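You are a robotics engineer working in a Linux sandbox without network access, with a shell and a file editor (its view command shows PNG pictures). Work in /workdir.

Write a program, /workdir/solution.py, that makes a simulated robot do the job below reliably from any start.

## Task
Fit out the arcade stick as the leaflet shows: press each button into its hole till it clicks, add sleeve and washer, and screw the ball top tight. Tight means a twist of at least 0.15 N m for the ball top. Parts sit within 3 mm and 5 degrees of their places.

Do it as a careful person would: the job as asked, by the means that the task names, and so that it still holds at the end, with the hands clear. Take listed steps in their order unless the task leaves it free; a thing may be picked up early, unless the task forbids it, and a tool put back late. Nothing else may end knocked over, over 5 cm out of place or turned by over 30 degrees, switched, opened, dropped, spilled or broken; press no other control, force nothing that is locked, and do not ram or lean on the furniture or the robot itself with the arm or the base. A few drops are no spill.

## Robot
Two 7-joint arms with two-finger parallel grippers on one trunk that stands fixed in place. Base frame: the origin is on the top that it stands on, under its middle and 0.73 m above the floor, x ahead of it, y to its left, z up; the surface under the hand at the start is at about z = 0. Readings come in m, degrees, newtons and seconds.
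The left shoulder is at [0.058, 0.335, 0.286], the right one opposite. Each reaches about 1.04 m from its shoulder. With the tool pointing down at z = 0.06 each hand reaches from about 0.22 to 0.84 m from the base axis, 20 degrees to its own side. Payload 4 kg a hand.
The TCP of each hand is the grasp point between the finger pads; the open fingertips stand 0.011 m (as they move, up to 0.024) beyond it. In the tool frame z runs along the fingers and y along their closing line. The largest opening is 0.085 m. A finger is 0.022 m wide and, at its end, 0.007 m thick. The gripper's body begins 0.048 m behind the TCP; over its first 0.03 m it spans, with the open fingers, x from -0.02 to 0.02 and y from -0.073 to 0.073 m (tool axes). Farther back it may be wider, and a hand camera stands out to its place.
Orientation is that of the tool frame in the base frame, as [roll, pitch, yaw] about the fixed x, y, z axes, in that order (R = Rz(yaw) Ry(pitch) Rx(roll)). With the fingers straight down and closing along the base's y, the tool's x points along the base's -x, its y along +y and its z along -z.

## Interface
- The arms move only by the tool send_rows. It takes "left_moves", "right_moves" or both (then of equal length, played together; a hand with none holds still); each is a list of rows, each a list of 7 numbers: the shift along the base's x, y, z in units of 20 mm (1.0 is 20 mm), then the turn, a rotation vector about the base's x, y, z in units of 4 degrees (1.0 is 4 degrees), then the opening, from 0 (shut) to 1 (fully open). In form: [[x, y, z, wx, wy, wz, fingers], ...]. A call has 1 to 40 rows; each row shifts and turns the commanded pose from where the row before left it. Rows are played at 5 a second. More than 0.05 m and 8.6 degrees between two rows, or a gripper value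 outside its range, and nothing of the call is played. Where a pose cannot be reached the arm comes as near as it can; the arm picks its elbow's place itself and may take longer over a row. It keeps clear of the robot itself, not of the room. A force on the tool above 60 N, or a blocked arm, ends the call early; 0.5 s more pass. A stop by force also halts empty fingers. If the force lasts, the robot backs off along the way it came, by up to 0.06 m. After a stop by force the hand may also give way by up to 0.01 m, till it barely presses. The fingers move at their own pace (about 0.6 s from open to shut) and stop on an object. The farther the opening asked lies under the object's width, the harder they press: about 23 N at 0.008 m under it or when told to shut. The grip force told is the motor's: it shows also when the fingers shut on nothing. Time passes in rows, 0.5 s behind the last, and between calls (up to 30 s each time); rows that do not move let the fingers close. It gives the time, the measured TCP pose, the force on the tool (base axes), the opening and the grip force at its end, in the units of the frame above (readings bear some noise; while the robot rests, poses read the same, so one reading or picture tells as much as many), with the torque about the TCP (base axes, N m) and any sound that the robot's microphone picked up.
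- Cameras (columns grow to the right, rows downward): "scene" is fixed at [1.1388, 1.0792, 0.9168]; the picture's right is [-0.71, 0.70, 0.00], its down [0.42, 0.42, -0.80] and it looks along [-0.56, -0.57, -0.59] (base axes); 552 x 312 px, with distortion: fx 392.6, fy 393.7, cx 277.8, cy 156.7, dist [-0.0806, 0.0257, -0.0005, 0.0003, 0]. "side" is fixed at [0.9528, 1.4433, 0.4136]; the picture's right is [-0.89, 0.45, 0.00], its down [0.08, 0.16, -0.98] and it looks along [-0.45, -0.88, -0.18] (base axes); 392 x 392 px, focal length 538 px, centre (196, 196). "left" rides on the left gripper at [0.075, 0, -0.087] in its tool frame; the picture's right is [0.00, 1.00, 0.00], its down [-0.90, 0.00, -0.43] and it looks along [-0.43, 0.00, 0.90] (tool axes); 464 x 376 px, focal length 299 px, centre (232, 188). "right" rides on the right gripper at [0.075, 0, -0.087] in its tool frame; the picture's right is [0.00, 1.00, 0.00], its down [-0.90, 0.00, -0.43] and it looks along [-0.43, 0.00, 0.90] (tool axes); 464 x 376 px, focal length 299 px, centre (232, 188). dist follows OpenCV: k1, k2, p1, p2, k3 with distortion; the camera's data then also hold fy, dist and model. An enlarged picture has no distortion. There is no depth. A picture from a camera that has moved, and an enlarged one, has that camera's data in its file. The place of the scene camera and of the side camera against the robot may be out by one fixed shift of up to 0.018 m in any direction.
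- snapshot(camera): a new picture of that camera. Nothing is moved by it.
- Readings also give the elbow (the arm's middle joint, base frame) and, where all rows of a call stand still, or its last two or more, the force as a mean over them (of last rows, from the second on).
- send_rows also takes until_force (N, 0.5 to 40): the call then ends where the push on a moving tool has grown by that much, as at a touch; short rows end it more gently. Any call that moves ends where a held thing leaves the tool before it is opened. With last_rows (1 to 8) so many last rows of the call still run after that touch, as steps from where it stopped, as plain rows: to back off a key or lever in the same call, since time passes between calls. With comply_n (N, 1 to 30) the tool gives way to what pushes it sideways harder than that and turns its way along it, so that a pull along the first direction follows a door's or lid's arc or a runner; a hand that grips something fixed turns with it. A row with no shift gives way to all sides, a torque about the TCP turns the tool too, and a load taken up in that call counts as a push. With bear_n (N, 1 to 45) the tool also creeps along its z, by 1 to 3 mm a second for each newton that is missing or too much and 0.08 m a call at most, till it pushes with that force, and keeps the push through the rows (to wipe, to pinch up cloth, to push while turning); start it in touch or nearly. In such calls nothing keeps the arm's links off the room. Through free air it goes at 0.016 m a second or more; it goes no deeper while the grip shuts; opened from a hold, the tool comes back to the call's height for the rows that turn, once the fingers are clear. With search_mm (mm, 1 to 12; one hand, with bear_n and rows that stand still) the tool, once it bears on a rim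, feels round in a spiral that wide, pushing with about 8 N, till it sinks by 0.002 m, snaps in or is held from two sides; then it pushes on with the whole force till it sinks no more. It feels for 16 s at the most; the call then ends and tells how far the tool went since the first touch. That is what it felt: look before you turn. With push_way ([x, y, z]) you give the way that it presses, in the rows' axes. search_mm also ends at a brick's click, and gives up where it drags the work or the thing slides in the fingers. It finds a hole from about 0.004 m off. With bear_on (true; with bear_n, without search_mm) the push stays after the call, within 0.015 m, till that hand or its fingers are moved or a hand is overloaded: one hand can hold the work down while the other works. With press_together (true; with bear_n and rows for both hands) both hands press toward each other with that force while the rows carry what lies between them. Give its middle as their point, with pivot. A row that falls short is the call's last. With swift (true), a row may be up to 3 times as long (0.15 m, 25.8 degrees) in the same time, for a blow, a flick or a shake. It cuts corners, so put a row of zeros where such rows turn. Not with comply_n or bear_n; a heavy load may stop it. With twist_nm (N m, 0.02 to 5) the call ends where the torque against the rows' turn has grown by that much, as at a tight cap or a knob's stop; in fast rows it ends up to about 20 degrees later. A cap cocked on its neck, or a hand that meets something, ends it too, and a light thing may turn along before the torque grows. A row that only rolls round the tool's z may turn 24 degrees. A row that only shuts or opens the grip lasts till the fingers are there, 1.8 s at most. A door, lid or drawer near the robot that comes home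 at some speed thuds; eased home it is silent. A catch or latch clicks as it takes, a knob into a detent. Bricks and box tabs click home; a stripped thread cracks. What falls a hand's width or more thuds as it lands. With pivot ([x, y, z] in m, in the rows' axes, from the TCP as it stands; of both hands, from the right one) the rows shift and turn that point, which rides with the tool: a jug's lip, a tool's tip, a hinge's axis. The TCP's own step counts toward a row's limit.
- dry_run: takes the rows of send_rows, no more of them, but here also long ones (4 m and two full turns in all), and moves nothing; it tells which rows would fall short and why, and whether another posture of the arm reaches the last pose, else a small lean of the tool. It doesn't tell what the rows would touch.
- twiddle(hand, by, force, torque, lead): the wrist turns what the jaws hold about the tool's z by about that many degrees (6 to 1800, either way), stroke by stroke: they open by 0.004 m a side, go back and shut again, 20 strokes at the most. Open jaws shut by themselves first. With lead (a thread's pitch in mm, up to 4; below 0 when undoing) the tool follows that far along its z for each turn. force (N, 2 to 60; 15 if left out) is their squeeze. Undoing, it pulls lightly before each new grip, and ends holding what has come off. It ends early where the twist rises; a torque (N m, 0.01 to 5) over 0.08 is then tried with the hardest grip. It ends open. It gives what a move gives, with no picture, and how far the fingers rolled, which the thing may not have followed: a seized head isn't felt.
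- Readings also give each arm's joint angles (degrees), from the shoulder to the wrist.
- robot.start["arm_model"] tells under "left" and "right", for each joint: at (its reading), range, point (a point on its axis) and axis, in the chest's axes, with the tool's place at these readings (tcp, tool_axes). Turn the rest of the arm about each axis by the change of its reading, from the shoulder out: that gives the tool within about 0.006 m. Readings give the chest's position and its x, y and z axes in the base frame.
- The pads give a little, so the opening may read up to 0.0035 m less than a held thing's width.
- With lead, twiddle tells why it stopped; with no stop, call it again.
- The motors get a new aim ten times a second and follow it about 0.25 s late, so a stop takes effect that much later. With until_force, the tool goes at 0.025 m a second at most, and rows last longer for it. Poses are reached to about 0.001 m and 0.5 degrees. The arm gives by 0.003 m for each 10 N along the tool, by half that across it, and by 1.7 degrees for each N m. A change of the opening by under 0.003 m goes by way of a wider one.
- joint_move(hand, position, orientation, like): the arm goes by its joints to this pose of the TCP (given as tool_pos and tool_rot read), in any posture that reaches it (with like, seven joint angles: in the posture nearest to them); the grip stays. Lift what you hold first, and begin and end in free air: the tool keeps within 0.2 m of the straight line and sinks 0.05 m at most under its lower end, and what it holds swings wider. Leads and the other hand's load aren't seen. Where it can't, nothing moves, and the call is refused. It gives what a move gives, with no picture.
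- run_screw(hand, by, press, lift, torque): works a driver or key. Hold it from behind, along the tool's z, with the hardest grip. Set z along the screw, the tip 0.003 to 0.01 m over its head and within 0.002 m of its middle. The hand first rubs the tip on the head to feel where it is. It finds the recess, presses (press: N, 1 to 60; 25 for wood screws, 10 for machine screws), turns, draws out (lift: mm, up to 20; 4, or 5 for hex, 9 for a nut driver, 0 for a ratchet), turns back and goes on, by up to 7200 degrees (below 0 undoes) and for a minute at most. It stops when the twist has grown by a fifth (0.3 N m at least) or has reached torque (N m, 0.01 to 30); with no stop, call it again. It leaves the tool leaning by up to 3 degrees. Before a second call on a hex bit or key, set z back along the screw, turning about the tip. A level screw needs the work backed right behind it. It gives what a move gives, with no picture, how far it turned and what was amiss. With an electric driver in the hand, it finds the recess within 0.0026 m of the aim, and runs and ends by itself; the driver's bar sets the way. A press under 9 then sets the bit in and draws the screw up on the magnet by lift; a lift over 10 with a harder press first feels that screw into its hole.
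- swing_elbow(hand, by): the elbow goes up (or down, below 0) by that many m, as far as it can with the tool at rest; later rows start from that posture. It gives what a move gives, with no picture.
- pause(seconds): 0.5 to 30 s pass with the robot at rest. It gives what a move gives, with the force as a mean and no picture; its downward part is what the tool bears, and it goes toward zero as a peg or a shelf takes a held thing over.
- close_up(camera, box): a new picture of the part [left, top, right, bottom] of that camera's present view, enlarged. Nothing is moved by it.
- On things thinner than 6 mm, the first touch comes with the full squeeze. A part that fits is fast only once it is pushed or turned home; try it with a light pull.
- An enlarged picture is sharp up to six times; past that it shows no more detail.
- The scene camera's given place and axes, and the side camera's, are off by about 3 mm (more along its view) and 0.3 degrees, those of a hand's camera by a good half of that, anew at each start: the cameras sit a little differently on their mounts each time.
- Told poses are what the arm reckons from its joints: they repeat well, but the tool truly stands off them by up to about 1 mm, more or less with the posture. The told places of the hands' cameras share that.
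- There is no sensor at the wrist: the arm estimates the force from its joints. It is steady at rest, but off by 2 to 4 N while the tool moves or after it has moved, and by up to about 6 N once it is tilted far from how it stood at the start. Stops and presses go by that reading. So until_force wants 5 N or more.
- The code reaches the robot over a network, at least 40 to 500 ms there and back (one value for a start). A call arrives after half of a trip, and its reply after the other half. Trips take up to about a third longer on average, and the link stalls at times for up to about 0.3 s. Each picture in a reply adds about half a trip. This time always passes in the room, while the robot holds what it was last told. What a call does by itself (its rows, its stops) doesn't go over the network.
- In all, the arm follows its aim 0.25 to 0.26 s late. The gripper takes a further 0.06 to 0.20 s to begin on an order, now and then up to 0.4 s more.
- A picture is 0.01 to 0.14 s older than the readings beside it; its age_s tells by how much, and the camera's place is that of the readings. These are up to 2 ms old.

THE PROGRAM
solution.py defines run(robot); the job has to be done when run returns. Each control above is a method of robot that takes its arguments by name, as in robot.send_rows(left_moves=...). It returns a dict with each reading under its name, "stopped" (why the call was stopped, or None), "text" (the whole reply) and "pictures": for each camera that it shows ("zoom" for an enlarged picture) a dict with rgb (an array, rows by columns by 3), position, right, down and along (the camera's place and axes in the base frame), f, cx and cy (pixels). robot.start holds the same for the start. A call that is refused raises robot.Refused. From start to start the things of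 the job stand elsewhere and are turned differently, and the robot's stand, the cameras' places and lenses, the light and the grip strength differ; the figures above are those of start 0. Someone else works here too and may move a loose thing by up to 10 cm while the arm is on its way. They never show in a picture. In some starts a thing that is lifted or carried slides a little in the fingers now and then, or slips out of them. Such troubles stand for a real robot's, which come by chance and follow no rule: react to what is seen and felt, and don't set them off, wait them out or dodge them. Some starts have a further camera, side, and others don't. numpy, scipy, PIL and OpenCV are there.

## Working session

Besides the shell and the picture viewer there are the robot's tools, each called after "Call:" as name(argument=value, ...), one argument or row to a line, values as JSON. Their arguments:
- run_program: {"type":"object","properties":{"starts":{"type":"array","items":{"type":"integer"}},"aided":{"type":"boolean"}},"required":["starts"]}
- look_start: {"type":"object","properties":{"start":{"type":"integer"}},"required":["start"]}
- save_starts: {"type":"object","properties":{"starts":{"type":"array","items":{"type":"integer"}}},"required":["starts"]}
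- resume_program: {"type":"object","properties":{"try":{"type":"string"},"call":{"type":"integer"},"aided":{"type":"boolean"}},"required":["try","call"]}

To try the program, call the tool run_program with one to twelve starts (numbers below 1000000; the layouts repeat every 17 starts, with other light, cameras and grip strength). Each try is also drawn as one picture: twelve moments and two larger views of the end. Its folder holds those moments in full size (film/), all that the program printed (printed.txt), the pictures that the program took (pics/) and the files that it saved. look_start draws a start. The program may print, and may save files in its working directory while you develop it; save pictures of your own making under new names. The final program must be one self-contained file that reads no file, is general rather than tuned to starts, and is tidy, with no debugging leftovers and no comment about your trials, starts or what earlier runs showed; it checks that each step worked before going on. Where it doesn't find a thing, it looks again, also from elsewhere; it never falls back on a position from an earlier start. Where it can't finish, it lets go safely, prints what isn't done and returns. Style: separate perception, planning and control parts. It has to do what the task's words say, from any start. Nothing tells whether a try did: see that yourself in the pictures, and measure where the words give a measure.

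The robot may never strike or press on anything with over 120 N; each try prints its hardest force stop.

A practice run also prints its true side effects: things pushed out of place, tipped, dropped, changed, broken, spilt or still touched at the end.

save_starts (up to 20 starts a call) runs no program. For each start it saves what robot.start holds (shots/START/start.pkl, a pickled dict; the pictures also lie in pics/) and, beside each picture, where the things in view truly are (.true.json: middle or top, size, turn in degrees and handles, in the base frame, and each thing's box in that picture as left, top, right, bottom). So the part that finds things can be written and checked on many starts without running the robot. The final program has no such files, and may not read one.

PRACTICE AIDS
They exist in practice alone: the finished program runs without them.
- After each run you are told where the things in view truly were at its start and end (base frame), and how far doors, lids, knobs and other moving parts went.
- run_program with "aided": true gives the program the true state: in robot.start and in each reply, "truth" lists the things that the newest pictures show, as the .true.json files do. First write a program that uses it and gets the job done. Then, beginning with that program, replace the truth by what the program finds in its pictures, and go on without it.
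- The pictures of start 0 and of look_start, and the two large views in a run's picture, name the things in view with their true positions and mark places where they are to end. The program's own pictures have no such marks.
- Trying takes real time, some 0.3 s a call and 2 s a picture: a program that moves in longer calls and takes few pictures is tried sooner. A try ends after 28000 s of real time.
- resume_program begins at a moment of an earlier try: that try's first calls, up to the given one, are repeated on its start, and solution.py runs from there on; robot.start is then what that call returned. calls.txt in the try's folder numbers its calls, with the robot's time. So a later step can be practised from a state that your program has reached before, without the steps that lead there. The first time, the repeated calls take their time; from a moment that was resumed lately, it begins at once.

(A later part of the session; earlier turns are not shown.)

```bash
cd /workdir; cat dev/drop.py; cat dev/kin.py; cat dev/fall.py; cat dev/cases.py
```

```text
# dev: let each part fall once, to practise the recovery
SEARCHES_PER_STEP=2
_carry=Job.carry; _dropped=set()
def _drop(self,step):
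    if step in _dropped: return _carry(self,step)
    _dropped.add(step); arm=self.arm; w=self.world
    rng=np.random.default_rng([self.done,int(abs(w.case.p[0])*1e6),int(abs(SPY.start['left_tool_pos'][0])*1e4)])
    for _ in range(30):
        l=rng.uniform(-1,1,2)*(CASE_HALF+0.035)
        if step[0]=='start' and l[0]>-0.03 and abs(l[1])<0.07 and l[0]<0.13: continue
        p=w.case.to_world([*l,0])*[1,1,0]+0.16*UP
        R=spin(UP,np.radians(np.arange(0,360,30)))@arm.pose.R
        rs=rank_reaches(self.rig.obstacles(arm),arm.q,np.tile(p,(len(R),1)),R,np.zeros(3),arm.spheres,need=0.01)
        if rs: break
    self.rig.travel(arm,[r.hover for r in rs])
    a=rng.uniform(0,6.3); sh=[0.5*np.cos(a),0.5*np.sin(a),0]; tw=list(rng.uniform(-1.3,1.3,2))+[0]
    SPY.send_rows(**{arm.name+'_moves':[[*map(float,sh+tw),0.0]]*2+[[*map(float,sh+tw),1.0]]*3+[[0.]*6+[1.]]*3})
    arm.reading=SPY.send_rows(**{arm.name+'_moves':[[0.]*6+[0.]]*4}); arm.aim=arm.pose; arm.opening=0.0
    raise Slipped('DROP at %s, slipped out'%(l*1000).round())
Job.carry=_drop
_take=Job.take_step
def _goon(self,step):
    n=SPY.n; ok=_take(self,step)
    print('== step',self.done+1,step[0],'ok' if ok else 'FAILED','calls',SPY.n-n)
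    if not ok:
        if self.arm.held is not None: return False
        self.lost_at=None
        if len(self.world.fitted)==self.done: self.world.fitted.append(Part(step[0],np.array([0.1,0,-0.03]),UP))
    return True
Job.take_step=_goon
"""Kinematic run of the whole job with perfect perception."""
import sys,time,traceback; sys.path.insert(0,'/workdir/dev')
from fake import *
np.set_printoptions(precision=3,suppress=True,linewidth=200)
S=load_solution()
AZ={(0,'green'):123,(1,'red'):180,(1,'sleeve'):0,(5,'white'):137,(5,'blue'):135,(10,'red'):-4,(14,'start'):-132}
class Kin:
    class Refused(Exception): pass
    def __init__(s,n,seed):
        s.start=start_of(n); s.w=S.true_world(s.start['truth']); s.r=dict(s.start); s.held=None; s.n=0; s.log=[]; rng=np.random.default_rng(seed)
        for i,p in enumerate(s.w.loose):
            if p.tilt>5:
                a=S.direction(AZ.get((n,p.kind),rng.uniform(0,360)) if not seed else rng.uniform(0,360),p.tilt); s.w.loose[i]=S.Part(p.kind,p.middle-a*(p.shape.top+p.shape.bottom)/2,a)
        if seed:
            for i,p in enumerate(s.w.loose):
                if rng.random()<0.3:
                    a=S.direction(rng.uniform(0,360),rng.choice([p.shape.rests[-1],180 if p.kind!='washer' else 0],p=[.8,.2])); q=S.Part(p.kind,p.middle-a*(p.shape.top+p.shape.bottom)/2,a)
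                    s.w.loose[i]=S.Part(p.kind,q.centre+[0,0,0.006-q.lowest],a)
        s.parts=list(s.w.loose); s.chains={h:S.Arm(s,h).chain for h in('left','right')}
    def pose(s,h): return S.Pose(np.array(s.r[h+'_tool_pos']),S.Rotation.from_euler('xyz',s.r[h+'_tool_rot'],degrees=True).as_matrix())
    def put(s,h,P,q):
        s.r=dict(s.r); s.r[h+'_tool_pos']=P.p; s.r[h+'_tool_rot']=S.Rotation.from_matrix(P.R).as_euler('xyz',degrees=True); s.r[h+'_joint angles']=np.degrees(q); s.r['text']=''; s.r['stopped']=None
    def joint_move(s,hand,position,orientation,like):
        s.n+=1; s.r['t']+=1+np.abs(np.array(like)-s.r[hand+'_joint angles']).max()/20
        s.put(hand,S.Pose(np.array(position),S.Rotation.from_euler('xyz',orientation,degrees=True).as_matrix()),np.radians(like)); return s.r
    def send_rows(s,until_force=None,**kw):
        h='left' if 'left_moves' in kw else 'right'; rows=np.array(kw[h+'_moves']); s.n+=1; s.r['t']+=0.5+0.2*len(rows); assert len(rows)<=40
        for row in rows:
            assert S.length(row[:3])*0.02<0.05 and S.length(row[3:6])*4<8.6
            P=s.pose(h); P=S.Pose(P.p+row[:3]*0.02,S.turn(np.radians(row[3:6]*4))@P.R)
            q,ok=s.chains[h].track(np.radians(s.r[h+'_joint angles'])[None],P.p[None],P.R[None])
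            if not ok[0] or s.chains[h].slack(q)[0]<0:
                s.r=dict(s.r,text='out of reach',stopped=None); s.log.append('OUT OF REACH'); return s.r
            s.put(h,P,q[0]); g=s.r[h+'_finger_gap']
            if until_force:
                hit=None; low=S.lowest_point(P.p[None],P.R[None],S.hand_spheres(g))[0]
                if s.held:
                    L=s.held.out_of_frame(P)
                    if L.lowest<0.0061 or (L.kind=='ball' and s.w.over_case(L.centre) and L.centre[2]<0.1055): hit=''
                elif low<s.floor(P)+0.0001: hit=''
                elif g<0.002 and low<0.0665: hit='\nheard: snap'
                if hit is not None: s.r.update(stopped='touch',text="row's line"+hit); return s.r
        want=rows[-1,6]*S.FULL_GAP; P=s.pose(h)
        if s.held and want>0.005:
            L=s.held.out_of_frame(P); s.held=None; s.parts.append(L); s.log.append('in' if s.w.over_case(L.centre) else 'down%d'%L.tilt)
        if not s.held and want<0.001:
            for p in s.parts:
                l=P.to_local(p.centre)
                if (abs(l[0])<0.011 and abs(l[1])<0.005 and 0<l[2]<0.026 or S.length(P.to_local(p.middle)-[0,0,0.015])<0.012) and not s.w.over_case(p.centre):
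                    s.held=p.in_frame(P); s.parts.remove(p); s.log.append('%s:%s%d/%d'%(h[0],p.kind,p.tilt,S.angle_between(s.held.axis,-S.UP))); break
        s.r[h+'_finger_gap']=s.held.span if s.held and want<0.005 else want
        return s.r
    def floor(s,P): return s.w.floor_under(min(s.parts,key=lambda p:S.length(p.centre-P.p))) if s.parts and not s.w.over_case(P.p) else 0
    def twiddle(s,hand,**k):
        s.held=None; s.r=dict(s.r,text='fingers rolled: 10 rose to the torque'); s.r[hand+'_finger_gap']=0.045; return s.r
    def pic(s,c):
        P=s.pose(c); A=S.CAMERA_AXES@P.R.T
        return dict(s.start['pictures'][c],position=P.to_world(S.CAMERA_PLACE),right=A[0],down=A[1],along=A[2])
    def snapshot(s,camera): return dict(text='',pictures={camera:s.pic(camera)})
    def close_up(s,camera,box): return dict(text='',pictures={'zoom':s.pic(camera)})
def go(n,seed):
    K=Kin(n,seed); w=K.w
    S.find_leaflet=lambda v:w.leaflet
    S.refine_leaflet=lambda v,f:f
    S.find_case=lambda v,m:w.case if v.sees(w.case.p[None])[0] else None
    S.fit_case=lambda v,c,m,*a:(w.case,m+1e-9*(len(v)>1),0.9 if all(v and x.inside(x.project(c.to_world(S.RINGS*[1,1,0]))).any() for x in v) else 0)
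    def spots(v,h):
        o={}
        for p in K.parts:
            if v.sees(p.middle[None],0.005)[0] and not w.over_case(p.centre): o.setdefault(p.kind,[]).append(p.middle)
        return o
    S.spot_parts=spots
    def ident(v,k,near,floor,hint=None,fallen=False):
        c=[p for p in K.parts if p.kind==k and S.length(p.middle-near)<0.02]
        if c and not v.sees(c[0].middle[None])[0]: K.log.append('HIDDEN'); return None
        return S.Part(k,c[0].centre,c[0].axis if k!='ball' else S.UP,0.9) if c else None
    S.identify_part=ident
    S.match_held=lambda v,h:K.held
    S.match_part=lambda v,g,*a:g[0]
    def hole(v,b):
        a=[p for p in K.parts if p.kind=='ball'][0].axis
        return a if S.angle_between(-a,v.eye-b.centre)<70 else None
    S.find_hole=hole
    def table(v):
        g=np.array([w.leaflet.to_world([u,x,0]) for u in np.arange(-0.26,0.27,0.02) for x in np.arange(-0.31,-0.05,0.02)])
        return list(w.cloth)*2,[x[:2] for x in g if not w.over_case(x,0.03) and min(S.length((x-p.centre)[:2]) for p in w.loose)>0.045]
    S.map_table=table
    t=time.time()
    try: S.Job(K).run()
    except Exception: traceback.print_exc()
    print('L',n,'sim %.0f calls %d cpu %.0f'%(K.r['t'],K.n,time.time()-t),' '.join(x for x in K.log if x!='in'),flush=True)
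for a in sys.argv[1:] if __name__=='__main__' else ():
    n,_,seed=a.partition(':'); go(int(n),int(seed or 0))
import sys; sys.path.insert(0,'/workdir/dev')
args=sys.argv[1:]; sys.argv=sys.argv[:1]
from kin import *
from collections import Counter
def trial(n,rng,where):
    K=Kin(n,0); J=S.Job(K); w=J.world; T=K.w
    w.case,w.leaflet=T.case,T.leaflet; w.cloth=list(T.cloth)*2
    k=rng.integers(12); step=S.STEPS[k]; loose=list(T.loose)
    for s in S.STEPS[:k+1]:
        loose.remove([p for p in loose if p.kind==s[0]][0])
    w.fitted=[w.home(s).in_frame(w.case) for s in S.STEPS[:k]]; w.loose=loose
    g=np.array([w.leaflet.to_world([u,x,0]) for u in np.arange(-0.26,0.27,0.02) for x in np.arange(-0.31,-0.05,0.02)])
    w.level=[x[:2] for x in g if not w.over_case(x,0.03) and min([1]+[S.length((x-p.centre)[:2]) for p in loose])>0.045]; w.table=[x[:2] for x in g]
    sh=S.SHAPES[step[0]]
    tilt=0 if sh is S.WASHER else rng.uniform(0,180) if sh is S.BALL else rng.choice([0,sh.rests[-1],180],p=[.15,.7,.15])
    a=S.direction(rng.uniform(0,360),tilt); p=S.Part(step[0],np.zeros(3),a)
    for _ in range(200):
        if where=='wall':
            ax=rng.integers(2); sg=rng.choice([-1,1]); l=np.r_[rng.uniform(-1,1,2)*S.CASE_HALF,0]; nrm=w.case.R[:,ax]*sg
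            l[ax]=sg*(S.CASE_HALF[ax]+p.overhang(-nrm)+rng.uniform(0.0005,0.012)); c=w.case.to_world(l); c[2]=0.006-p.lowest
        elif where=='top':
            c=w.case.to_world(np.r_[rng.uniform(-0.92,0.92,2)*S.CASE_HALF,-p.lowest])
        else:
            c=w.leaflet.to_world([rng.uniform(-0.3,0.4),rng.uniform(-0.42,-0.01),0.004-p.lowest])
            if w.over_case(c,0.03) or S.length(c[:2])<0.1 or S.length(c[:2]-[0.058,0.335])<0.1: continue
        q=S.Part(step[0],c,a)
        if all(S.part_distance(q.middle,o)>sh.radius+0.003 for o in w.parts) and (where!='top' or S.length(w.case.to_local(q.middle)[:2]-S.RINGS[0,:2])>0.024) and w.leaflet.to_local(q.middle)[1]<-0.012: break
    w.loose.append(q); J.rig.park(J.rig.idle,[w.case.p])
    try:
        gr,direct=J.plan_fetch(q,step); res='direct' if direct else 'pinch' if gr[0].widths[0]!=gr[0].widths[1] else 'table'
        res+='' if J.arm.name=='left' else '-R'
    except S.Setback:
        res='NONE'; print('  none L',n,where,q.kind,'tilt %.0f'%q.tilt,'at',q.centre.round(3),'case-local',w.case.to_local(q.centre).round(3),(a@w.case.R).round(2),'leaf',w.leaflet.to_local(q.centre).round(2),flush=True)
    return res
for where in args:
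    rng=np.random.default_rng(1); c=Counter(trial(n%17,rng,where) for n in range(68)); print(where,dict(c),flush=True)
"""Close-ups from traced runs, with what was asked and the truth."""
import sys,re; sys.path.insert(0,'/workdir/dev')
from data import *
from fake import *
def nums(s): return np.array([float(x) for x in re.findall(r'-?\d+\.?\d*(?:e-?\d+)?',s)])
def cases(S,runs,what):
    for d in runs:
        L=pickle.load(open(f'{d}/log.pkl','rb')); P={p['n']:p for p in L['pics']}; mount={'left':np.zeros(6),'right':np.zeros(6)}; n=0; case=None; step=None
        for l in open(f'{d}/calls.log'):
            if l[0].isdigit(): n=int(l.split()[0]); continue
            if '# case' in l:
                x=nums(l); case=S.Pose(x[:3]/1000,S.turn(np.radians(x[3:6])))
                if 'mount' in l: m=nums(l.split('mount')[1]); mount[P[n]['cam']]=np.r_[m[:3]/1000,np.radians(m[3:])]
            if '>> attempt' in l: step=eval(l.split('attempt')[1])
            if re.search(what,l) and n in P:
                p=P[n]; p=dict(p,pic=dict(p['pic'],rgb=cv2.imread(f"{d}/p{n:03d}.png")[:,:,::-1].copy()))
                yield dict(run=d.split('/')[-1],n=n,line=l.strip(),view=view_of(S,p,mount[p['cam']]),truth=S.true_parts(p['truth'] or []),case=case,step=step)
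def traced(): return sorted(d for d in glob.glob('/workdir/runs/01[1-9]_*')+glob.glob('/workdir/runs/0[2-9]*') if __import__('os').path.exists(d+'/log.pkl') and __import__('os').path.exists(d+'/calls.log'))
```

```bash
cd /workdir; dev/lg 018_start43 "no arm can press" 70 6 | cut -c1-200
```

```text
284 rows l t 410.8 [0.4975, 0.3093, 0.096] [-178.0, 24.9, -110.2] F [-2.4, -1.0, 4.7] gap 0.0288
285 rows l t 412.1 [0.4973, 0.3101, 0.0958] [-177.9, 25.2, -110.0] F [-0.3, 1.7, -0.7] gap 0.0288 {uf6.0} stopped in row 4 (left hand): TOUCH
286 rows l t 424.9 [0.4972, 0.3106, 0.0956] [-177.0, 26.1, -110.7] F [-1.8, 0.8, 0.5] gap 0.0288 {'search_mm': 3} the left tool went since the first touch: [-0.0003, 0.001, -0.0004] / stopped in row 4
287 rows l t 425.8 [0.4981, 0.3109, 0.095] [-177.7, 25.1, -109.9] F [-0.3, 2.7, 4.3] gap 0.0288
288 rows l t 426.9 [0.4973, 0.307, 0.0982] [-178.2, 25.4, -110.1] F [-1.9, -0.4, -2.3] gap 0.0288
289 # held yellow [-1.7 1.1 12.6] ax [-0.427 -0.031 -0.904] tilt 154.6 sc 0.44 -> None
290 # case [512.9 357.9 59.3] [ 0.02 -0.07 -146.68] moved [-0. -0.1 0.2] share 0.99
291 rows l t 428.3 [0.4988, 0.3092, 0.1] [-178.2, 25.4, -110.1] F [-3.0, -1.0, -1.7] gap 0.0288
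292 # held yellow [-1.7 1.1 12.6] ax [-0.427 -0.031 -0.904] tilt 154.6 sc 0.44 -> None
293 # case [512.8 357.9 59.1] [ 0.03 -0.05 -146.68] moved [-0. -0. -0.2] share 0.99
294 rows l t 429.7 [0.498, 0.3089, 0.0986] [-177.7, 25.2, -109.9] F [-1.5, -0.9, -2.0] gap 0.0288
295 rows l t 431.3 [0.4981, 0.3101, 0.0958] [-177.7, 25.2, -109.9] F [-2.9, -0.3, 0.3] gap 0.0288 {uf6.0} stopped in row 5 (left hand): TOUCH
296 rows l t 446.9 [0.5012, 0.3178, 0.0905] [-178.3, 25.1, -110.8] F [-4.2, 2.6, 5.1] gap 0.0288 {'search_mm': 3} the left tool went since the first touch: [0.0031, 0.0079, -0.0049]
297 rows l t 448.4 [0.4983, 0.3085, 0.0962] [-177.9, 25.0, -110.0] F [-0.7, 2.8, -1.3] gap 0.0288
298 rows l t 449.4 [0.4978, 0.3081, 0.0999] [-177.8, 24.8, -110.0] F [-0.9, -0.2, -2.0] gap 0.0288
299 # held yellow [-1.7 1.1 12.6] ax [-0.427 -0.031 -0.904] tilt 154.6 sc 0.44 -> None
300 # case [512.9 357.9 59. ] [ 0.05 -0.06 -146.66] moved [ 0. 0.1 -0.1] share 0.99
301 rows l t 450.9 [0.499, 0.3091, 0.0988] [-178.0, 25.5, -109.6] F [-2.0, -0.2, -1.0] gap 0.0288
302 rows l t 452.4 [0.4989, 0.3092, 0.0959] [-178.0, 25.6, -109.6] F [-1.8, 0.3, 0.0] gap 0.0288 {uf6.0} stopped in row 5 (left hand): TOUCH
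303 rows l t 467.8 [0.5006, 0.3184, 0.0898] [-177.8, 25.1, -109.5] F [-2.8, -0.2, 3.9] gap 0.0288 {'search_mm': 3} the left tool went since the first touch: [0.0018, 0.0093, -0.0057]
304 rows l t 469.3 [0.4971, 0.3119, 0.0987] [-178.6, 26.1, -109.9] F [-2.4, -0.9, -2.5] gap 0.0288
 # inserted False height 29.1
 # >> put_down ('yellow', 3, 0.002)
305 rows l t 471.6 [0.4972, 0.3123, 0.1504] [-178.5, 26.0, -109.9] F [-1.4, -0.7, -2.9] gap 0.0288
306 jm l t 473.9 [0.371, 0.1987, 0.1535] [-177.8, 25.3, -83.7] F [-1.4, 1.2, -2.8] gap 0.0288
307 rows l t 474.9 [0.3712, 0.1989, 0.1533] [-177.8, 25.3, -83.7] F [-0.4, 0.6, -2.7] gap 0.0288
308 # held yellow [-1.7 1.1 12.6] ax [-0.427 -0.031 -0.904] tilt 154.6 sc 0.44 -> None
309 rows l t 480.1 [0.3713, 0.1999, 0.0475] [-178.3, 25.3, -83.5] F [-1.3, -0.5, -1.9] gap 0.0288 {uf7.0}
310 rows l t 481.4 [0.3716, 0.1995, 0.0472] [-178.3, 25.3, -83.5] F [-0.4, -0.9, -0.8] gap 0.0288 {uf5.0} stopped in row 4 (left hand): TOUCH
311 rows l t 482.8 [0.3716, 0.1995, 0.0471] [-178.3, 25.3, -83.5] F [-0.3, -0.1, -2.2] gap 0.0375
312 rows l t 486.3 [0.3711, 0.1995, 0.1536] [-178.3, 25.2, -83.5] F [-1.7, -0.1, -1.4] gap 0.0375
 # >> attempt ('yellow', 3, 0.002)
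 # >> approach ('yellow', 3, 0.002)
 # plan_pick yellow [ 346.2 -106.1 31. ] ax [0. 0. 1.] tilt 0.0 sc 0.67 lean<= 30 -> ('cost 3.6 clear 5.7', 'lean', 10, 'low', np.False_) cpu 0.2
313 jm l t 488.7 [0.3321, 0.1245, 0.1837] [-173.4, 21.9, -39.1] F [0.5, -1.5, -1.1] gap 0.0375
314 jm l t 492.2 [0.3489, -0.1037, 0.1325] [-179.7, 10.1, 39.9] F [-1.0, 1.5, -0.7] gap 0.0375
315 rows l t 493.3 [0.349, -0.1039, 0.1328] [-179.8, 10.1, 39.8] F [-0.8, 1.1, -1.5] gap 0.0375
316 rows l t 494.9 [0.349, -0.1039, 0.1328] [-179.8, 10.1, 39.8] F [-1.5, 1.1, -1.7] gap 0.0545
317 # identify yellow [ 346. -106. 21.] -> yellow [ 345.6 -106.2 32.6] ax [-0.005 -0.004 1. ] tilt 0.4 sc 0.77 | err [-0.4 -0.2 0.8] true tilt 0
319 # identify white [ 309. -122. 20.] -> None
320 # identify sleeve [ 367. -111. 20.] -> None
321 # identify washer [ 367. -110. 20.] -> None
 # plan_pick yellow [ 345.6 -106.2 32.6] ax [0. 0. 1.] tilt 0.0 sc 0.77 lean<= 30 -> ('cost 2.7 clear 5.7', 'lean', 10, 'low', np.False_) cpu 0.2
322 jm l t 499.3 [0.2539, -0.0186, 0.1491] [-166.2, 15.6, 53.6] F [0.5, 1.3, -0.4] gap 0.0548
323 jm l t 500.5 [0.3473, -0.1033, 0.1325] [180.0, 9.8, 60.2] F [-0.9, 1.9, -0.3] gap 0.0545
324 rows l t 501.5 [0.3469, -0.1031, 0.1328] [179.9, 9.9, 60.1] F [-1.3, 1.4, -0.2] gap 0.0545
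 # >> pick
325 rows l t 502.9 [0.3469, -0.1031, 0.1328] [179.9, 9.9, 60.1] F [-1.1, 1.2, -0.3] gap 0.0435
326 rows l t 506.6 [0.3476, -0.103, 0.0541] [179.9, 9.9, 60.2] F [-0.6, 1.2, 1.0] gap 0.0435 {uf7.0}
327 rows l t 508.0 [0.3475, -0.1032, 0.0517] [179.9, 9.9, 60.1] F [0.3, -0.1, 0.9] gap 0.0435 {uf6.0}
328 rows l t 509.6 [0.3477, -0.1033, 0.0519] [179.8, 9.9, 59.7] F [-0.5, 0.5, 3.0] gap 0.0328
329 rows l t 512.5 [0.3472, -0.1034, 0.1327] [179.8, 9.9, 59.7] F [-0.9, -0.6, -1.6] gap 0.0328
330 # held yellow [ 0. 0. 18.7] ax [-0.174 0. -0.985] tilt 170.0 sc 0.00 -> yellow [ 0. -0.8 18.9] ax [-0.178 0.014 -0.984] tilt 169.7 sc 0.78 | err [-0.2 0.3 1.2] true tilt 1
 # >> carry ('yellow', 3, 0.002)
331 rows l t 514.1 [0.3471, -0.1029, 0.1609] [179.9, 9.9, 59.7] F [-1.5, -1.0, 0.1] gap 0.0328
332 jm l t 517.3 [0.5009, 0.319, 0.1618] [179.3, 10.0, 69.4] F [-0.9, -0.5, 0.3] gap 0.0328
333 rows l t 518.3 [0.5012, 0.3186, 0.1616] [179.3, 10.0, 69.3] F [-0.7, -0.8, 0.0] gap 0.0328
334 # held yellow [ 0. -0.8 18.9] ax [-0.178 0.014 -0.984] tilt 169.7 sc 0.78 -> yellow [ 0.2 -1.2 19.5] ax [-0.177 0.012 -0.984] tilt 169.8 sc 0.75 | err [-0.8 -0. 0.5] true tilt 0
335 # case [512.8 357.8 58.9] [ -0.09 -0.02 -146.72] moved [-0.1 -0.2 -0.1] share 0.99
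 # >> insert ('yellow', 3, 0.002)
336 rows l t 520.5 [0.5025, 0.3192, 0.1082] [179.2, 10.7, 69.3] F [-0.1, -0.3, -0.8] gap 0.0328
337 # held yellow [ 0.2 -1.2 19.5] ax [-0.177 0.012 -0.984] tilt 169.8 sc 0.75 -> yellow [ 0.3 -1. 18.8] ax [-0.173 0.011 -0.985] tilt 170.0 sc 0.79 | err [-0.4 0.4 0.9] true tilt 1
338 # case [513. 357.9 59.2] [ -0.22 -0. -146.73] moved [0.2 0.1 0.3] share 0.99
339 rows l t 522.0 [0.5012, 0.3179, 0.1063] [179.4, 10.1, 69.3] F [-0.2, 0.7, 0.0] gap 0.0328
340 rows l t 524.6 [0.5024, 0.3186, 0.0882] [179.4, 10.0, 69.3] F [-0.4, 1.6, 2.3] gap 0.0328 {uf6.0}
 # inserted True height 10.4
 # >> leave_in_place ('yellow', 3, 0.002)
341 rows l t 526.1 [0.5024, 0.3186, 0.088] [179.4, 10.0, 69.3] F [-0.2, 1.1, 1.4] gap 0.0375
342 rows l t 528.1 [0.5025, 0.3182, 0.1338] [179.4, 10.0, 69.3] F [-2.1, 0.8, -1.7] gap 0.0375
 # >> press ('yellow', 3, 0.002)
 # PRINT Step 3 (yellow): no arm can press the button.
 # >> attempt ('yellow', 3, 0.002)
 # >> press ('yellow', 3, 0.002)
 # PRINT Step 3 (yellow): no arm can press the button.
 # >> attempt ('yellow', 3, 0.002)
 # >> press ('yellow', 3, 0.002)
 # PRINT Step 3 (yellow): no arm can press the button.
```

```bash
cd /workdir; dev/lg 018_start51 "no arm can press" 45 6 | cut -c1-200; echo ......;  dev/lg 018_start51 "no arm can press" 3 25 10 | cut -c1-200
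```

```text
602 rows l t 1082.7 [0.4951, 0.2119, 0.1607] [179.8, 0.1, -24.1] F [0.5, 1.2, -2.7] gap 0.0376
 # >> attempt ('blue', 5, 0.002)
 # >> approach ('blue', 5, 0.002)
 # plan_pick blue [493.7 212.6 32.8] ax [0. 0. 1.] tilt 0.0 sc 0.83 lean<= 30 -> ('cost 1.3 clear 5.7', 'lean', 0, 'low', np.False_) cpu 0.2
603 jm l t 1084.1 [0.4935, 0.2123, 0.131] [179.7, 0.2, -20.0] F [0.7, 1.1, -0.9] gap 0.0376
604 rows l t 1085.2 [0.4937, 0.2122, 0.1315] [179.8, 0.1, -20.0] F [0.4, 1.2, -1.5] gap 0.0376
605 rows l t 1087.0 [0.4936, 0.2122, 0.1314] [179.8, 0.1, -20.0] F [0.3, 1.0, -1.3] gap 0.0554
606 # identify blue [494. 213. 23.] -> blue [493.4 212.3 32.5] ax [-0.003 0.004 1. ] tilt 0.3 sc 0.88 | err [-0.5 -0.7 0.7] true tilt 0
608 # identify sleeve [455. 238. 20.] -> None
 # plan_pick blue [493.5 212.3 32.5] ax [0. 0. 1.] tilt 0.0 sc 0.88 lean<= 30 -> ('cost 1.9 clear 5.7', 'lean', 0, 'low', np.False_) cpu 0.2
609 jm l t 1091.3 [0.4934, 0.212, 0.1315] [-180.0, 0.2, 20.2] F [-0.8, 1.9, -3.1] gap 0.0554
610 rows l t 1092.4 [0.4934, 0.212, 0.1315] [-180.0, 0.2, 20.1] F [-1.6, 2.4, -2.8] gap 0.0554
611 # identify blue [493. 212. 23.] -> blue [493.4 212.4 32.4] ax [-0.004 0.001 1. ] tilt 0.2 sc 0.76 | err [-0.5 -0.7 0.6] true tilt 0
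 # plan_pick blue [493.5 212.3 32.4] ax [0. 0. 1.] tilt 0.0 sc 0.76 lean<= 30 -> ('cost 1.5 clear 5.7', 'lean', 0, 'low', np.False_) cpu 0.2
612 jm l t 1094.4 [0.4934, 0.212, 0.1315] [-180.0, 0.2, 20.1] F [-1.1, 1.8, -2.4] gap 0.0554
613 rows l t 1095.5 [0.4934, 0.212, 0.1315] [-180.0, 0.2, 20.1] F [-1.1, 1.1, -2.6] gap 0.0554
 # >> pick
614 rows l t 1097.0 [0.4934, 0.212, 0.1315] [-180.0, 0.2, 20.1] F [-1.5, 1.0, -2.4] gap 0.0436
615 rows l t 1100.9 [0.4937, 0.2121, 0.0543] [179.9, -0.2, 20.0] F [0.4, 0.0, -0.8] gap 0.0436 {uf7.0}
616 rows l t 1102.5 [0.4935, 0.2122, 0.0514] [179.9, -0.2, 20.0] F [0.2, 0.5, -0.3] gap 0.0436 {uf6.0}
617 rows l t 1104.2 [0.4935, 0.2122, 0.0514] [179.9, -0.2, 20.0] F [0.0, 0.6, -0.3] gap 0.0323
618 rows l t 1107.3 [0.4931, 0.2121, 0.1315] [180.0, 0.1, 20.0] F [0.8, 0.9, -0.9] gap 0.0323
619 # held blue [ 0. 0. 18.7] ax [ 0. 0. -1.] tilt 180.0 sc 0.00 -> blue [-0.2 -0.4 19.3] ax [ 0. 0.004 -1. ] tilt 179.7 sc 0.81 | err [-0.3 0.4 0.4] true tilt 0
 # >> carry ('blue', 5, 0.002)
620 rows l t 1109.3 [0.4932, 0.2119, 0.162] [180.0, 0.1, 20.0] F [0.3, 0.6, -2.4] gap 0.0323
621 jm l t 1113.3 [0.699, 0.4612, 0.3083] [131.0, 7.1, 101.0] F [-1.2, -0.7, -0.5] gap 0.0323
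622 jm REFUSED it found no way there; nothing moved {'hand': '', 'position': [0.522, 0.309, 0.162], 'like': [-19.774, 34.262, -35.009, 94.882, -157.316, -58.18, -33.612], 'orientation': [179.701, -0.0
623 jm REFUSED it found no way there; nothing moved {'hand': '', 'position': [0.716, 0.472, 0.251], 'like': [-3.587, 29.231, 2.146, 98.391, -116.008, -16.49, -29.556], 'orientation': [140.737, 28.722,
624 jm l t 1115.7 [0.7378, 0.4725, 0.3025] [127.9, 20.0, 120.1] F [-0.9, 0.5, 0.5] gap 0.0323
625 jm l t 1117.7 [0.7155, 0.4718, 0.2513] [140.4, 28.5, 147.1] F [0.3, 0.5, 0.3] gap 0.0323
626 jm l t 1121.1 [0.5223, 0.3087, 0.162] [179.6, -0.2, -168.9] F [0.5, 1.4, -1.4] gap 0.0323
627 rows l t 1122.2 [0.5225, 0.3088, 0.1619] [179.6, -0.1, -168.9] F [-0.3, 1.0, -1.9] gap 0.0323
628 # held blue [-0.2 -0.4 19.3] ax [ 0. 0.004 -1. ] tilt 179.7 sc 0.81 -> blue [ 1.5 0.1 19.1] ax [-0.003 0.001 -1. ] tilt 179.8 sc 0.77 | err [-1.1 -0.2 1. ] true tilt 0
629 # case [558.3 411.2 59.3] [ 0.11 0.09 -121.07] moved [-0.4 0.3 0.4] share 1.00
 # >> insert ('blue', 5, 0.002)
630 rows l t 1125.0 [0.5238, 0.3092, 0.109] [179.6, 0.2, -169.4] F [-1.6, 2.0, -0.9] gap 0.0323
631 # held blue [ 1.5 0.1 19.1] ax [-0.003 0.001 -1. ] tilt 179.8 sc 0.77 -> blue [ 1.4 0.3 18.7] ax [ 0.001 0.002 -1. ] tilt 179.9 sc 0.79 | err [-1.6 -0.6 0.5] true tilt 1
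632 # case [558.1 411.1 59.4] [ 0.14 0.12 -121.05] moved [-0.1 -0.1 0. ] share 1.00
633 rows l t 1127.0 [0.524, 0.3092, 0.1062] [-179.8, 0.2, -169.4] F [0.2, 1.2, -0.2] gap 0.0323
634 rows l t 1129.5 [0.5241, 0.3087, 0.0884] [179.6, 0.2, -169.4] F [0.8, 2.6, 0.5] gap 0.0323 {uf6.0}
 # inserted True height 10.6
 # >> leave_in_place ('blue', 5, 0.002)
635 rows l t 1131.0 [0.5242, 0.3087, 0.0883] [179.6, -0.3, -169.4] F [1.4, 0.5, -0.4] gap 0.0376
636 rows l t 1133.2 [0.5244, 0.3089, 0.1332] [179.6, -0.2, -169.4] F [-0.4, 1.0, -0.8] gap 0.0376
 # >> press ('blue', 5, 0.002)
 # PRINT Step 5 (blue): no arm can press the button.
 # >> attempt ('blue', 5, 0.002)
 # >> press ('blue', 5, 0.002)
 # PRINT Step 5 (blue): no arm can press the button.
 # >> attempt ('blue', 5, 0.002)
 # >> press ('blue', 5, 0.002)
 # PRINT Step 5 (blue): no arm can press the button.
......
 # PRINT Step 5 (blue): no arm can press the button.
 # >> attempt ('blue', 5, 0.002)
 # >> press ('blue', 5, 0.002)
 # PRINT Step 5 (blue): no arm can press the button.
 # PRINT == step 5 blue FAILED calls 201
 # >> attempt ('white', 6, 0.002)
 # >> approach ('white', 6, 0.002)
 # plan_pick white [346.5 230. 33.7] ax [0. 0. 1.] tilt 0.0 sc 0.72 lean<= 30 -> ('cost 1.7 clear 5.7', 'lean', 0, 'low', np.False_) cpu 0.3
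637 jm l t 1140.1 [0.3462, 0.2301, 0.1311] [180.0, 0.2, -170.0] F [1.6, 0.6, -2.2] gap 0.0376
638 rows l t 1141.2 [0.3466, 0.2301, 0.131] [180.0, 0.1, -170.0] F [1.3, 1.9, -1.1] gap 0.0376
639 rows l t 1143.0 [0.3465, 0.2301, 0.131] [180.0, 0.1, -170.0] F [1.4, 1.5, -0.9] gap 0.0554
640 # identify white [346. 230. 24.] -> white [344.9 227.3 33.1] ax [ 0.003 -0.002 1. ] tilt 0.2 sc 0.63 | err [-1.1 -0.7 1.3] true tilt 0
642 # identify white [414. 225. 20.] -> None
 # plan_pick white [344.9 227.3 33.1] ax [0. 0. 1.] tilt 0.0 sc 0.63 lean<= 30 -> ('cost 1.4 clear 5.7', 'lean', 0, 'low', np.False_) cpu 0.3
643 jm l t 1146.6 [0.345, 0.2273, 0.131] [180.0, 0.1, -170.0] F [1.2, 0.9, -0.4] gap 0.0554
644 rows l t 1147.8 [0.3451, 0.2275, 0.1311] [180.0, 0.1, -170.0] F [1.2, 1.3, -0.2] gap 0.0554
 # >> pick
645 rows l t 1149.3 [0.3451, 0.2275, 0.131] [180.0, 0.1, -170.0] F [0.8, 1.3, -0.7] gap 0.0436
646 rows l t 1153.3 [0.3446, 0.2272, 0.0544] [-180.0, 0.0, -170.0] F [0.1, 1.2, 0.2] gap 0.0436 {uf7.0}
647 rows l t 1154.8 [0.3448, 0.2274, 0.0511] [-179.9, 0.1, -170.0] F [-0.1, 0.4, -0.1] gap 0.0436 {uf6.0}
648 rows l t 1156.5 [0.3448, 0.2275, 0.0511] [-180.0, 0.1, -170.0] F [-0.1, -0.1, -0.6] gap 0.0327
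649 rows l t 1159.4 [0.3447, 0.2274, 0.1299] [-179.9, 0.1, -170.0] F [-0.3, 1.9, -1.3] gap 0.0327
650 # held white [ 0. 0. 18.7] ax [ 0. 0. -1.] tilt 180.0 sc 0.00 -> white [-0.2 0.2 18.3] ax [-0.006 -0.007 -1. ] tilt 179.5 sc 0.65 | err [-1.2 -0.3 0.8] true tilt 0
651 rows l t 1161.4 [0.3449, 0.2275, 0.1598] [-180.0, 0.1, -170.0] F [0.2, 0.7, -1.7] gap 0.0327
652 jm l t 1164.1 [0.4485, 0.4749, 0.16] [179.9, 0.0, -110.0] F [-0.6, 0.5, -1.2] gap 0.0327
653 rows l t 1166.5 [0.4974, 0.4678, 0.1602] [169.2, 15.5, -111.5] F [0.3, 0.5, -2.2] gap 0.0851
654 rows l t 1168.8 [0.4973, 0.4678, 0.16] [169.2, 15.5, -111.5] F [-0.2, 0.8, -1.7] gap 0.0
 # PRINT Step 6 (white): DROP at [ 2. -128.], slipped out.
 # >> attempt ('white', 6, 0.002)
```

```bash
cd /workdir; dev/lg 018_start43 "Step 3 (yellow): DROP" 3 75 | cut -c1-220 | grep -v " rows l t\| jm l t"; echo ....; dev/lg 018_start51 "Step 5 (blue): DROP" 3 190 | cut -c1-220 | grep -v " rows l t\| jm l t"
```

```text
 # PRINT Step 3 (yellow): DROP at [-174. 68.], slipped out.
 # >> attempt ('yellow', 3, 0.002)
 # >> search
254 # identify yellow [729. 389. 20.] -> yellow [726.4 390.7 33.1] ax [-0.023 -0.009 1. ] tilt 1.4 sc 0.83 | err [-1.4 0.8 1.3] true tilt 0
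 # >> approach ('yellow', 3, 0.002)
 # plan_pick yellow [726.6 390.8 33.1] ax [0. 0. 1.] tilt 0.0 sc 0.83 lean<= 30 -> ('cost 1.9 clear 5.7', 'lean', 0, 'low', np.False_) cpu 0.2
257 # identify yellow [727. 391. 23.] -> yellow [727. 390.4 32.2] ax [-0.006 0.002 1. ] tilt 0.4 sc 0.81 | err [-1. 0.4 0.4] true tilt 0
259 # identify white [697. 391. 20.] -> None
260 # identify sleeve [684. 374. 20.] -> None
 # plan_pick yellow [727. 390.4 32.2] ax [0. 0. 1.] tilt 0.0 sc 0.81 lean<= 30 -> ('cost 2.1 clear 5.7', 'lean', 0, 'low', np.False_) cpu 0.2
 # >> pick
268 # held yellow [ 0. 0. 18.7] ax [ 0. 0. -1.] tilt 180.0 sc 0.00 -> yellow [-0. 0.8 18.1] ax [-0.007 -0.002 -1. ] tilt 179.6 sc 0.81 | err [-0.7 -0. 0.9] true tilt 0
 # >> carry ('yellow', 3, 0.002)
273 # held yellow [-0. 0.8 18.1] ax [-0.007 -0.002 -1. ] tilt 179.6 sc 0.81 -> yellow [ 0.9 0.8 18. ] ax [-0.011 -0.003 -1. ] tilt 179.3 sc 0.78 | err [-1.1 -0.9 1. ] true tilt 0
274 # case [513.4 358.2 59.3] [ -0. 0.05 -146.67] moved [-0. -0. -0.1] share 0.97
 # >> insert ('yellow', 3, 0.002)
276 # held yellow [ 0.9 0.8 18. ] ax [-0.011 -0.003 -1. ] tilt 179.3 sc 0.78 -> yellow [-1.7 1.1 12.6] ax [-0.427 -0.031 -0.904] tilt 154.6 sc 0.44 | err [-0.7 -1. 1.6] true tilt 21
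277 # case [513.3 358.1 59. ] [ 0. 0.05 -146.7 ] moved [-0.1 -0.1 -0.3] share 0.96
279 # held yellow [-1.7 1.1 12.6] ax [-0.427 -0.031 -0.904] tilt 154.6 sc 0.44 -> None
280 # case [513. 357.9 59.2] [ 0.06 -0.03 -146.69] moved [-0.3 -0.2 0.2] share 0.98
282 # held yellow [-1.7 1.1 12.6] ax [-0.427 -0.031 -0.904] tilt 154.6 sc 0.44 -> None
283 # case [512.9 358. 59.1] [ 0.01 -0.02 -146.65] moved [-0.1 0.1 -0.1] share 0.99
289 # held yellow [-1.7 1.1 12.6] ax [-0.427 -0.031 -0.904] tilt 154.6 sc 0.44 -> None
290 # case [512.9 357.9 59.3] [ 0.02 -0.07 -146.68] moved [-0. -0.1 0.2] share 0.99
292 # held yellow [-1.7 1.1 12.6] ax [-0.427 -0.031 -0.904] tilt 154.6 sc 0.44 -> None
293 # case [512.8 357.9 59.1] [ 0.03 -0.05 -146.68] moved [-0. -0. -0.2] share 0.99
299 # held yellow [-1.7 1.1 12.6] ax [-0.427 -0.031 -0.904] tilt 154.6 sc 0.44 -> None
300 # case [512.9 357.9 59. ] [ 0.05 -0.06 -146.66] moved [ 0. 0.1 -0.1] share 0.99
 # inserted False height 29.1
 # >> put_down ('yellow', 3, 0.002)
308 # held yellow [-1.7 1.1 12.6] ax [-0.427 -0.031 -0.904] tilt 154.6 sc 0.44 -> None
 # >> attempt ('yellow', 3, 0.002)
 # >> approach ('yellow', 3, 0.002)
 # plan_pick yellow [ 346.2 -106.1 31. ] ax [0. 0. 1.] tilt 0.0 sc 0.67 lean<= 30 -> ('cost 3.6 clear 5.7', 'lean', 10, 'low', np.False_) cpu 0.2
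....
 # PRINT Step 5 (blue): DROP at [ 7. 129.], slipped out.
 # >> attempt ('blue', 5, 0.002)
 # >> search
458 # identify blue [733. 330. 20.] -> blue [729.6 331.7 15.8] ax [-0.273 0.293 -0.916] tilt 156.4 sc 0.62 | err [-1.8 -1.2 5.7] true tilt 155
 # >> approach ('blue', 5, 0.002)
 # plan_pick blue [280.1 251.2 33.2] ax [0. 0. 1.] tilt 0.0 sc 0.82 lean<= 30 -> ('cost 4.1 clear 5.7', 'lean', 0, 'low', np.False_) cpu 0.2
461 # identify blue [280. 251. 23.] -> blue [278.9 249. 32.7] ax [0.003 0.001 1. ] tilt 0.1 sc 0.79 | err [-1.1 -0. 0.9] true tilt 0
463 # identify sleeve [275. 275. 20.] -> None
464 # identify washer [276. 277. 20.] -> None
 # plan_pick blue [278.9 249. 32.7] ax [0. 0. 1.] tilt 0.0 sc 0.79 lean<= 30 -> ('cost 3.6 clear 5.7', 'lean', 0, 'low', np.False_) cpu 0.2
 # >> pick
472 # held blue [ 0. 0. 18.7] ax [ 0. 0. -1.] tilt 180.0 sc 0.00 -> blue [ 0.7 -0. 19. ] ax [-0.008 0.004 -1. ] tilt 179.5 sc 0.81 | err [-1.2 -0.2 1.2] true tilt 0
 # >> carry ('blue', 5, 0.002)
476 # held blue [ 0.7 -0. 19. ] ax [-0.008 0.004 -1. ] tilt 179.5 sc 0.81 -> blue [ 0.4 0.4 19. ] ax [-0.007 0.003 -1. ] tilt 179.5 sc 0.77 | err [-1.6 -0.6 0.9] true tilt 0
477 # case [558.1 411.4 59.3] [ 0.03 0.23 -121.09] moved [0.1 0.3 0. ] share 1.00
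 # >> insert ('blue', 5, 0.002)
479 # held blue [ 0.4 0.4 19. ] ax [-0.007 0.003 -1. ] tilt 179.5 sc 0.77 -> blue [ 1.4 -0. 10.1] ax [-0.134 -0.028 -0.991] tilt 172.1 sc 0.66 | err [-1. -0.7 0.2] true tilt 8
480 # case [558.1 411.2 59.4] [ 0.05 0.24 -121.08] moved [-0.1 -0.2 0.1] share 1.00
482 # held blue [ 1.4 -0. 10.1] ax [-0.134 -0.028 -0.991] tilt 172.1 sc 0.66 -> None
483 # case [557.9 411.2 59.3] [ 0.07 0.23 -121.07] moved [-0.2 -0.1 -0.1] share 1.00
485 # held blue [ 1.4 -0. 10.1] ax [-0.134 -0.028 -0.991] tilt 172.1 sc 0.66 -> None
486 # case [558. 411.2 59.4] [ 0.09 0.23 -121.08] moved [ 0.1 -0. 0.1] share 1.00
492 # held blue [ 1.4 -0. 10.1] ax [-0.134 -0.028 -0.991] tilt 172.1 sc 0.66 -> None
493 # case [558. 410.9 59.4] [ 0.07 0.23 -121.02] moved [-0. -0.2 0.1] share 1.00
495 # held blue [ 1.4 -0. 10.1] ax [-0.134 -0.028 -0.991] tilt 172.1 sc 0.66 -> blue [-7.1 -0.1 11.3] ax [-0.681 0.094 -0.727] tilt 136.6 sc 0.49 | err [139.9 14.7 62. ] true tilt 85
496 # case [558. 411. 59.5] [ 0.07 0.2 -121.02] moved [0. 0.1 0.1] share 1.00
498 # held blue [-7.1 -0.1 11.3] ax [-0.681 0.094 -0.727] tilt 136.6 sc 0.49 -> blue [-8.5 -0.2 13. ] ax [-0.651 0.088 -0.754] tilt 139.0 sc 0.66 | err [135.9 19. 57.8] true tilt 85
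499 # case [557.6 410.7 59.2] [ 0.14 0.19 -120.99] moved [-0.4 -0.4 -0.3] share 0.95
 # inserted False height 29.0
 # >> put_down ('blue', 5, 0.002)
505 # held blue [-8.5 -0.2 13. ] ax [-0.651 0.088 -0.754] tilt 139.0 sc 0.66 -> blue [-9.1 0.7 13.7] ax [-0.649 0.094 -0.755] tilt 139.1 sc 0.64 | err [ 44.7 -36.9 110.8] true tilt 85
 # >> attempt ('blue', 5, 0.002)
 # >> approach ('blue', 5, 0.002)
 # plan_pick blue [433.5 252.7 31.9] ax [0. 0. 1.] tilt 0.0 sc 0.64 lean<= 30 -> ('cost 2.1 clear 5.7', 'lean', 0, 'low', np.False_) cpu 0.2
514 # identify blue [434. 253. 22.] -> None
 # PRINT Step 5 (blue): the part is not where it was.
 # >> attempt ('blue', 5, 0.002)
 # >> search
519 # identify blue [387. 291. 20.] -> blue [380. 296.1 21.4] ax [-0.835 0.543 0.093] tilt 84.7 sc 0.66 | err [-0.9 0.8 -1.5] true tilt 85
 # >> approach ('blue', 5, 0.002)
 # plan_pick blue [380. 296.1 21.4] ax [-0.835 0.543 0.093] tilt 84.7 sc 0.66 lean<= 30 -> [] cpu 0.0
 # plan_pick blue [380. 296.1 21.4] ax [-0.835 0.543 0.093] tilt 84.7 sc 0.66 lean<= 30 -> [] cpu 0.0
 # plan_pick blue [380. 296.1 21.4] ax [-0.835 0.543 0.093] tilt 84.7 sc 0.66 lean<= 90 -> [] cpu 0.1
 # plan_pick blue [380. 296.1 21.4] ax [-0.835 0.543 0.093] tilt 84.7 sc 0.66 lean<= 90 -> [] cpu 0.1
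 # plan_pick blue [380. 296.1 21.4] ax [-0.835 0.543 0.093] tilt 84.7 sc 0.66 lean<= 135 -> ('cost 6.3 clear 5.7', 'lean', 87, 'low', np.False_) cpu 1.0
522 # identify blue [388. 291. 20.] -> blue [379.7 295.1 24.4] ax [-0.836 0.541 0.09 ] tilt 84.8 sc 0.68 | err [-1.1 -0.2 1.5] true tilt 85
524 # identify red [439. 249. 20.] -> red [433.1 253. 32.8] ax [ 0.004 -0.003 1. ] tilt 0.3 sc 0.77 | err [-0.9 0. 1. ] true tilt 0
 # plan_pick blue [379.7 295.1 24.4] ax [-0.836 0.541 0.09 ] tilt 84.8 sc 0.68 lean<= 30 -> [] cpu 0.0
 # plan_pick blue [379.7 295.1 24.4] ax [-0.836 0.541 0.09 ] tilt 84.8 sc 0.68 lean<= 30 -> [] cpu 0.0
 # plan_pick blue [379.7 295.1 24.4] ax [-0.836 0.541 0.09 ] tilt 84.8 sc 0.68 lean<= 90 -> [] cpu 0.2
 # plan_pick blue [379.7 295.1 24.4] ax [-0.836 0.541 0.09 ] tilt 84.8 sc 0.68 lean<= 90 -> [] cpu 0.1
 # plan_pick blue [379.7 295.1 24.4] ax [-0.836 0.541 0.09 ] tilt 84.8 sc 0.68 lean<= 135 -> ('cost 6.1 clear 5.7', 'lean', 87, 'low', np.False_) cpu 0.9
 # >> pick
532 # held blue [-0. -0. 18.7] ax [ 0.999 0. -0.052] tilt 93.0 sc 0.00 -> blue [ 0.3 -0.9 20. ] ax [ 0.999 0.001 -0.05 ] tilt 92.9 sc 0.79 | err [-0.8 -0.7 1.1] true tilt 85
 # >> put_down ('blue', 5, 0.002)
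537 # held blue [ 0.3 -0.9 20. ] ax [ 0.999 0.001 -0.05 ] tilt 92.9 sc 0.79 -> blue [-0.1 0.4 19.7] ax [ 0.999 0.003 -0.048] tilt 92.8 sc 0.78 | err [-0.4 0. 1.5] true tilt 86
 # >> attempt ('blue', 5, 0.002)
 # >> approach ('blue', 5, 0.002)
 # plan_pick blue [489.7 176.8 24. ] ax [-0.809 -0.584 0.071] tilt 85.9 sc 0.78 lean<= 30 -> [] cpu 0.0
 # plan_pick blue [489.7 176.8 24. ] ax [-0.809 -0.584 0.071] tilt 85.9 sc 0.78 lean<= 30 -> [] cpu 0.0
 # plan_pick blue [489.7 176.8 24. ] ax [-0.809 -0.584 0.071] tilt 85.9 sc 0.78 lean<= 90 -> ('cost 5.2 clear 5.6', 'lean', 45, 'low', np.False_) cpu 0.6
546 # identify blue [498. 182. 23.] -> blue [489.8 176.2 23.9] ax [-0.804 -0.589 0.085] tilt 85.1 sc 0.84 | err [-1.3 -0. 1. ] true tilt 85
548 # identify white [500. 132. 20.] -> None
549 # identify sleeve [519. 250. 20.] -> None
 # plan_pick blue [489.8 176.2 23.9] ax [-0.804 -0.589 0.085] tilt 85.1 sc 0.84 lean<= 30 -> [] cpu 0.0
 # plan_pick blue [489.8 176.2 23.9] ax [-0.804 -0.589 0.085] tilt 85.1 sc 0.84 lean<= 30 -> [] cpu 0.0
 # plan_pick blue [489.8 176.2 23.9] ax [-0.804 -0.589 0.085] tilt 85.1 sc 0.84 lean<= 90 -> ('cost 4.1 clear 5.6', 'lean', 45, 'low', np.False_) cpu 0.6
 # >> pick
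557 # held blue [-0. 0. 18.7] ax [ 0.707 -0. -0.707] tilt 135.0 sc 0.00 -> blue [-0.2 0.4 19.7] ax [ 0.699 0.002 -0.715] tilt 135.6 sc 0.83 | err [-1.1 -0.3 0.4] true tilt 85
 # >> put_down ('blue', 5, 0.002)
563 # held blue [-0.2 0.4 19.7] ax [ 0.699 0.002 -0.715] tilt 135.6 sc 0.83 -> blue [ 0.2 0. 20.8] ax [ 0.698 0.004 -0.716] tilt 135.7 sc 0.92 | err [-0.2 -0.2 1. ] true tilt 0
 # >> attempt ('blue', 5, 0.002)
 # >> approach ('blue', 5, 0.002)
 # plan_pick blue [317.2 93.6 32.2] ax [0. 0. 1.] tilt 0.0 sc 0.92 lean<= 30 -> ('cost 1.8 clear 5.7', 'lean', 0, 'low', np.False_) cpu 0.2
571 # identify blue [317. 94. 22.] -> blue [316.7 93.6 32.8] ax [ 0.003 -0.002 1. ] tilt 0.2 sc 0.79 | err [-1.4 -0.4 1. ] true tilt 0
 # plan_pick blue [316.6 93.6 32.8] ax [0. 0. 1.] tilt 0.0 sc 0.79 lean<= 30 -> ('cost 1.5 clear 5.7', 'lean', 0, 'low', np.False_) cpu 0.2
 # >> pick
580 # held blue [ 0. 0. 18.7] ax [ 0. 0. -1.] tilt 180.0 sc 0.00 -> blue [ 0.4 -0.2 18.6] ax [-0.006 0.004 -1. ] tilt 179.6 sc 0.78 | err [-2. -0.3 0.6] true tilt 0
 # >> carry ('blue', 5, 0.002)
583 jm REFUSED it found no way there; nothing moved {'hand': '', 'position': [0.522, 0.308, 0.161], 'like': [25.887, 32.347, 35.553, 96.689, -21.383, 58.28, 29.993], 'orientation': [179.937, 0.363, -12.987]}
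584 jm REFUSED it found no way there; nothing moved {'hand': '', 'position': [0.678, 0.273, 0.257], 'like': [3.344, 22.873, 4.826, 105.045, -54.341, 15.99, -12.804], 'orientation': [137.075, -8.824, 64.88]}
589 # held blue [ 0.4 -0.2 18.6] ax [-0.006 0.004 -1. ] tilt 179.6 sc 0.78 -> blue [-1.6 -0.3 18.4] ax [-0.004 0.005 -1. ] tilt 179.6 sc 0.73 | err [-0.2 -0.1 1. ] true tilt 1
590 # case [558.3 411.3 59.1] [ 0.09 0.12 -121.07] moved [ 0.7 0.7 -0.1] share 0.98
 # >> insert ('blue', 5, 0.002)
592 # held blue [-1.6 -0.3 18.4] ax [-0.004 0.005 -1. ] tilt 179.6 sc 0.73 -> blue [-1.1 0.2 18.2] ax [-0.002 0.007 -1. ] tilt 179.6 sc 0.79 | err [ 0.2 -0.8 1. ] true tilt 1
593 # case [558.7 410.9 58.9] [ 0.04 0.04 -121.12] moved [ 0.4 -0.4 -0.2] share 1.00
 # inserted False height 29.4
 # >> put_down ('blue', 5, 0.002)
598 # held blue [-1.1 0.2 18.2] ax [-0.002 0.007 -1. ] tilt 179.6 sc 0.79 -> blue [-1.5 -0.1 18.4] ax [-0.003 0.005 -1. ] tilt 179.7 sc 0.83 | err [-0.2 -0.6 0.4] true tilt 0
```

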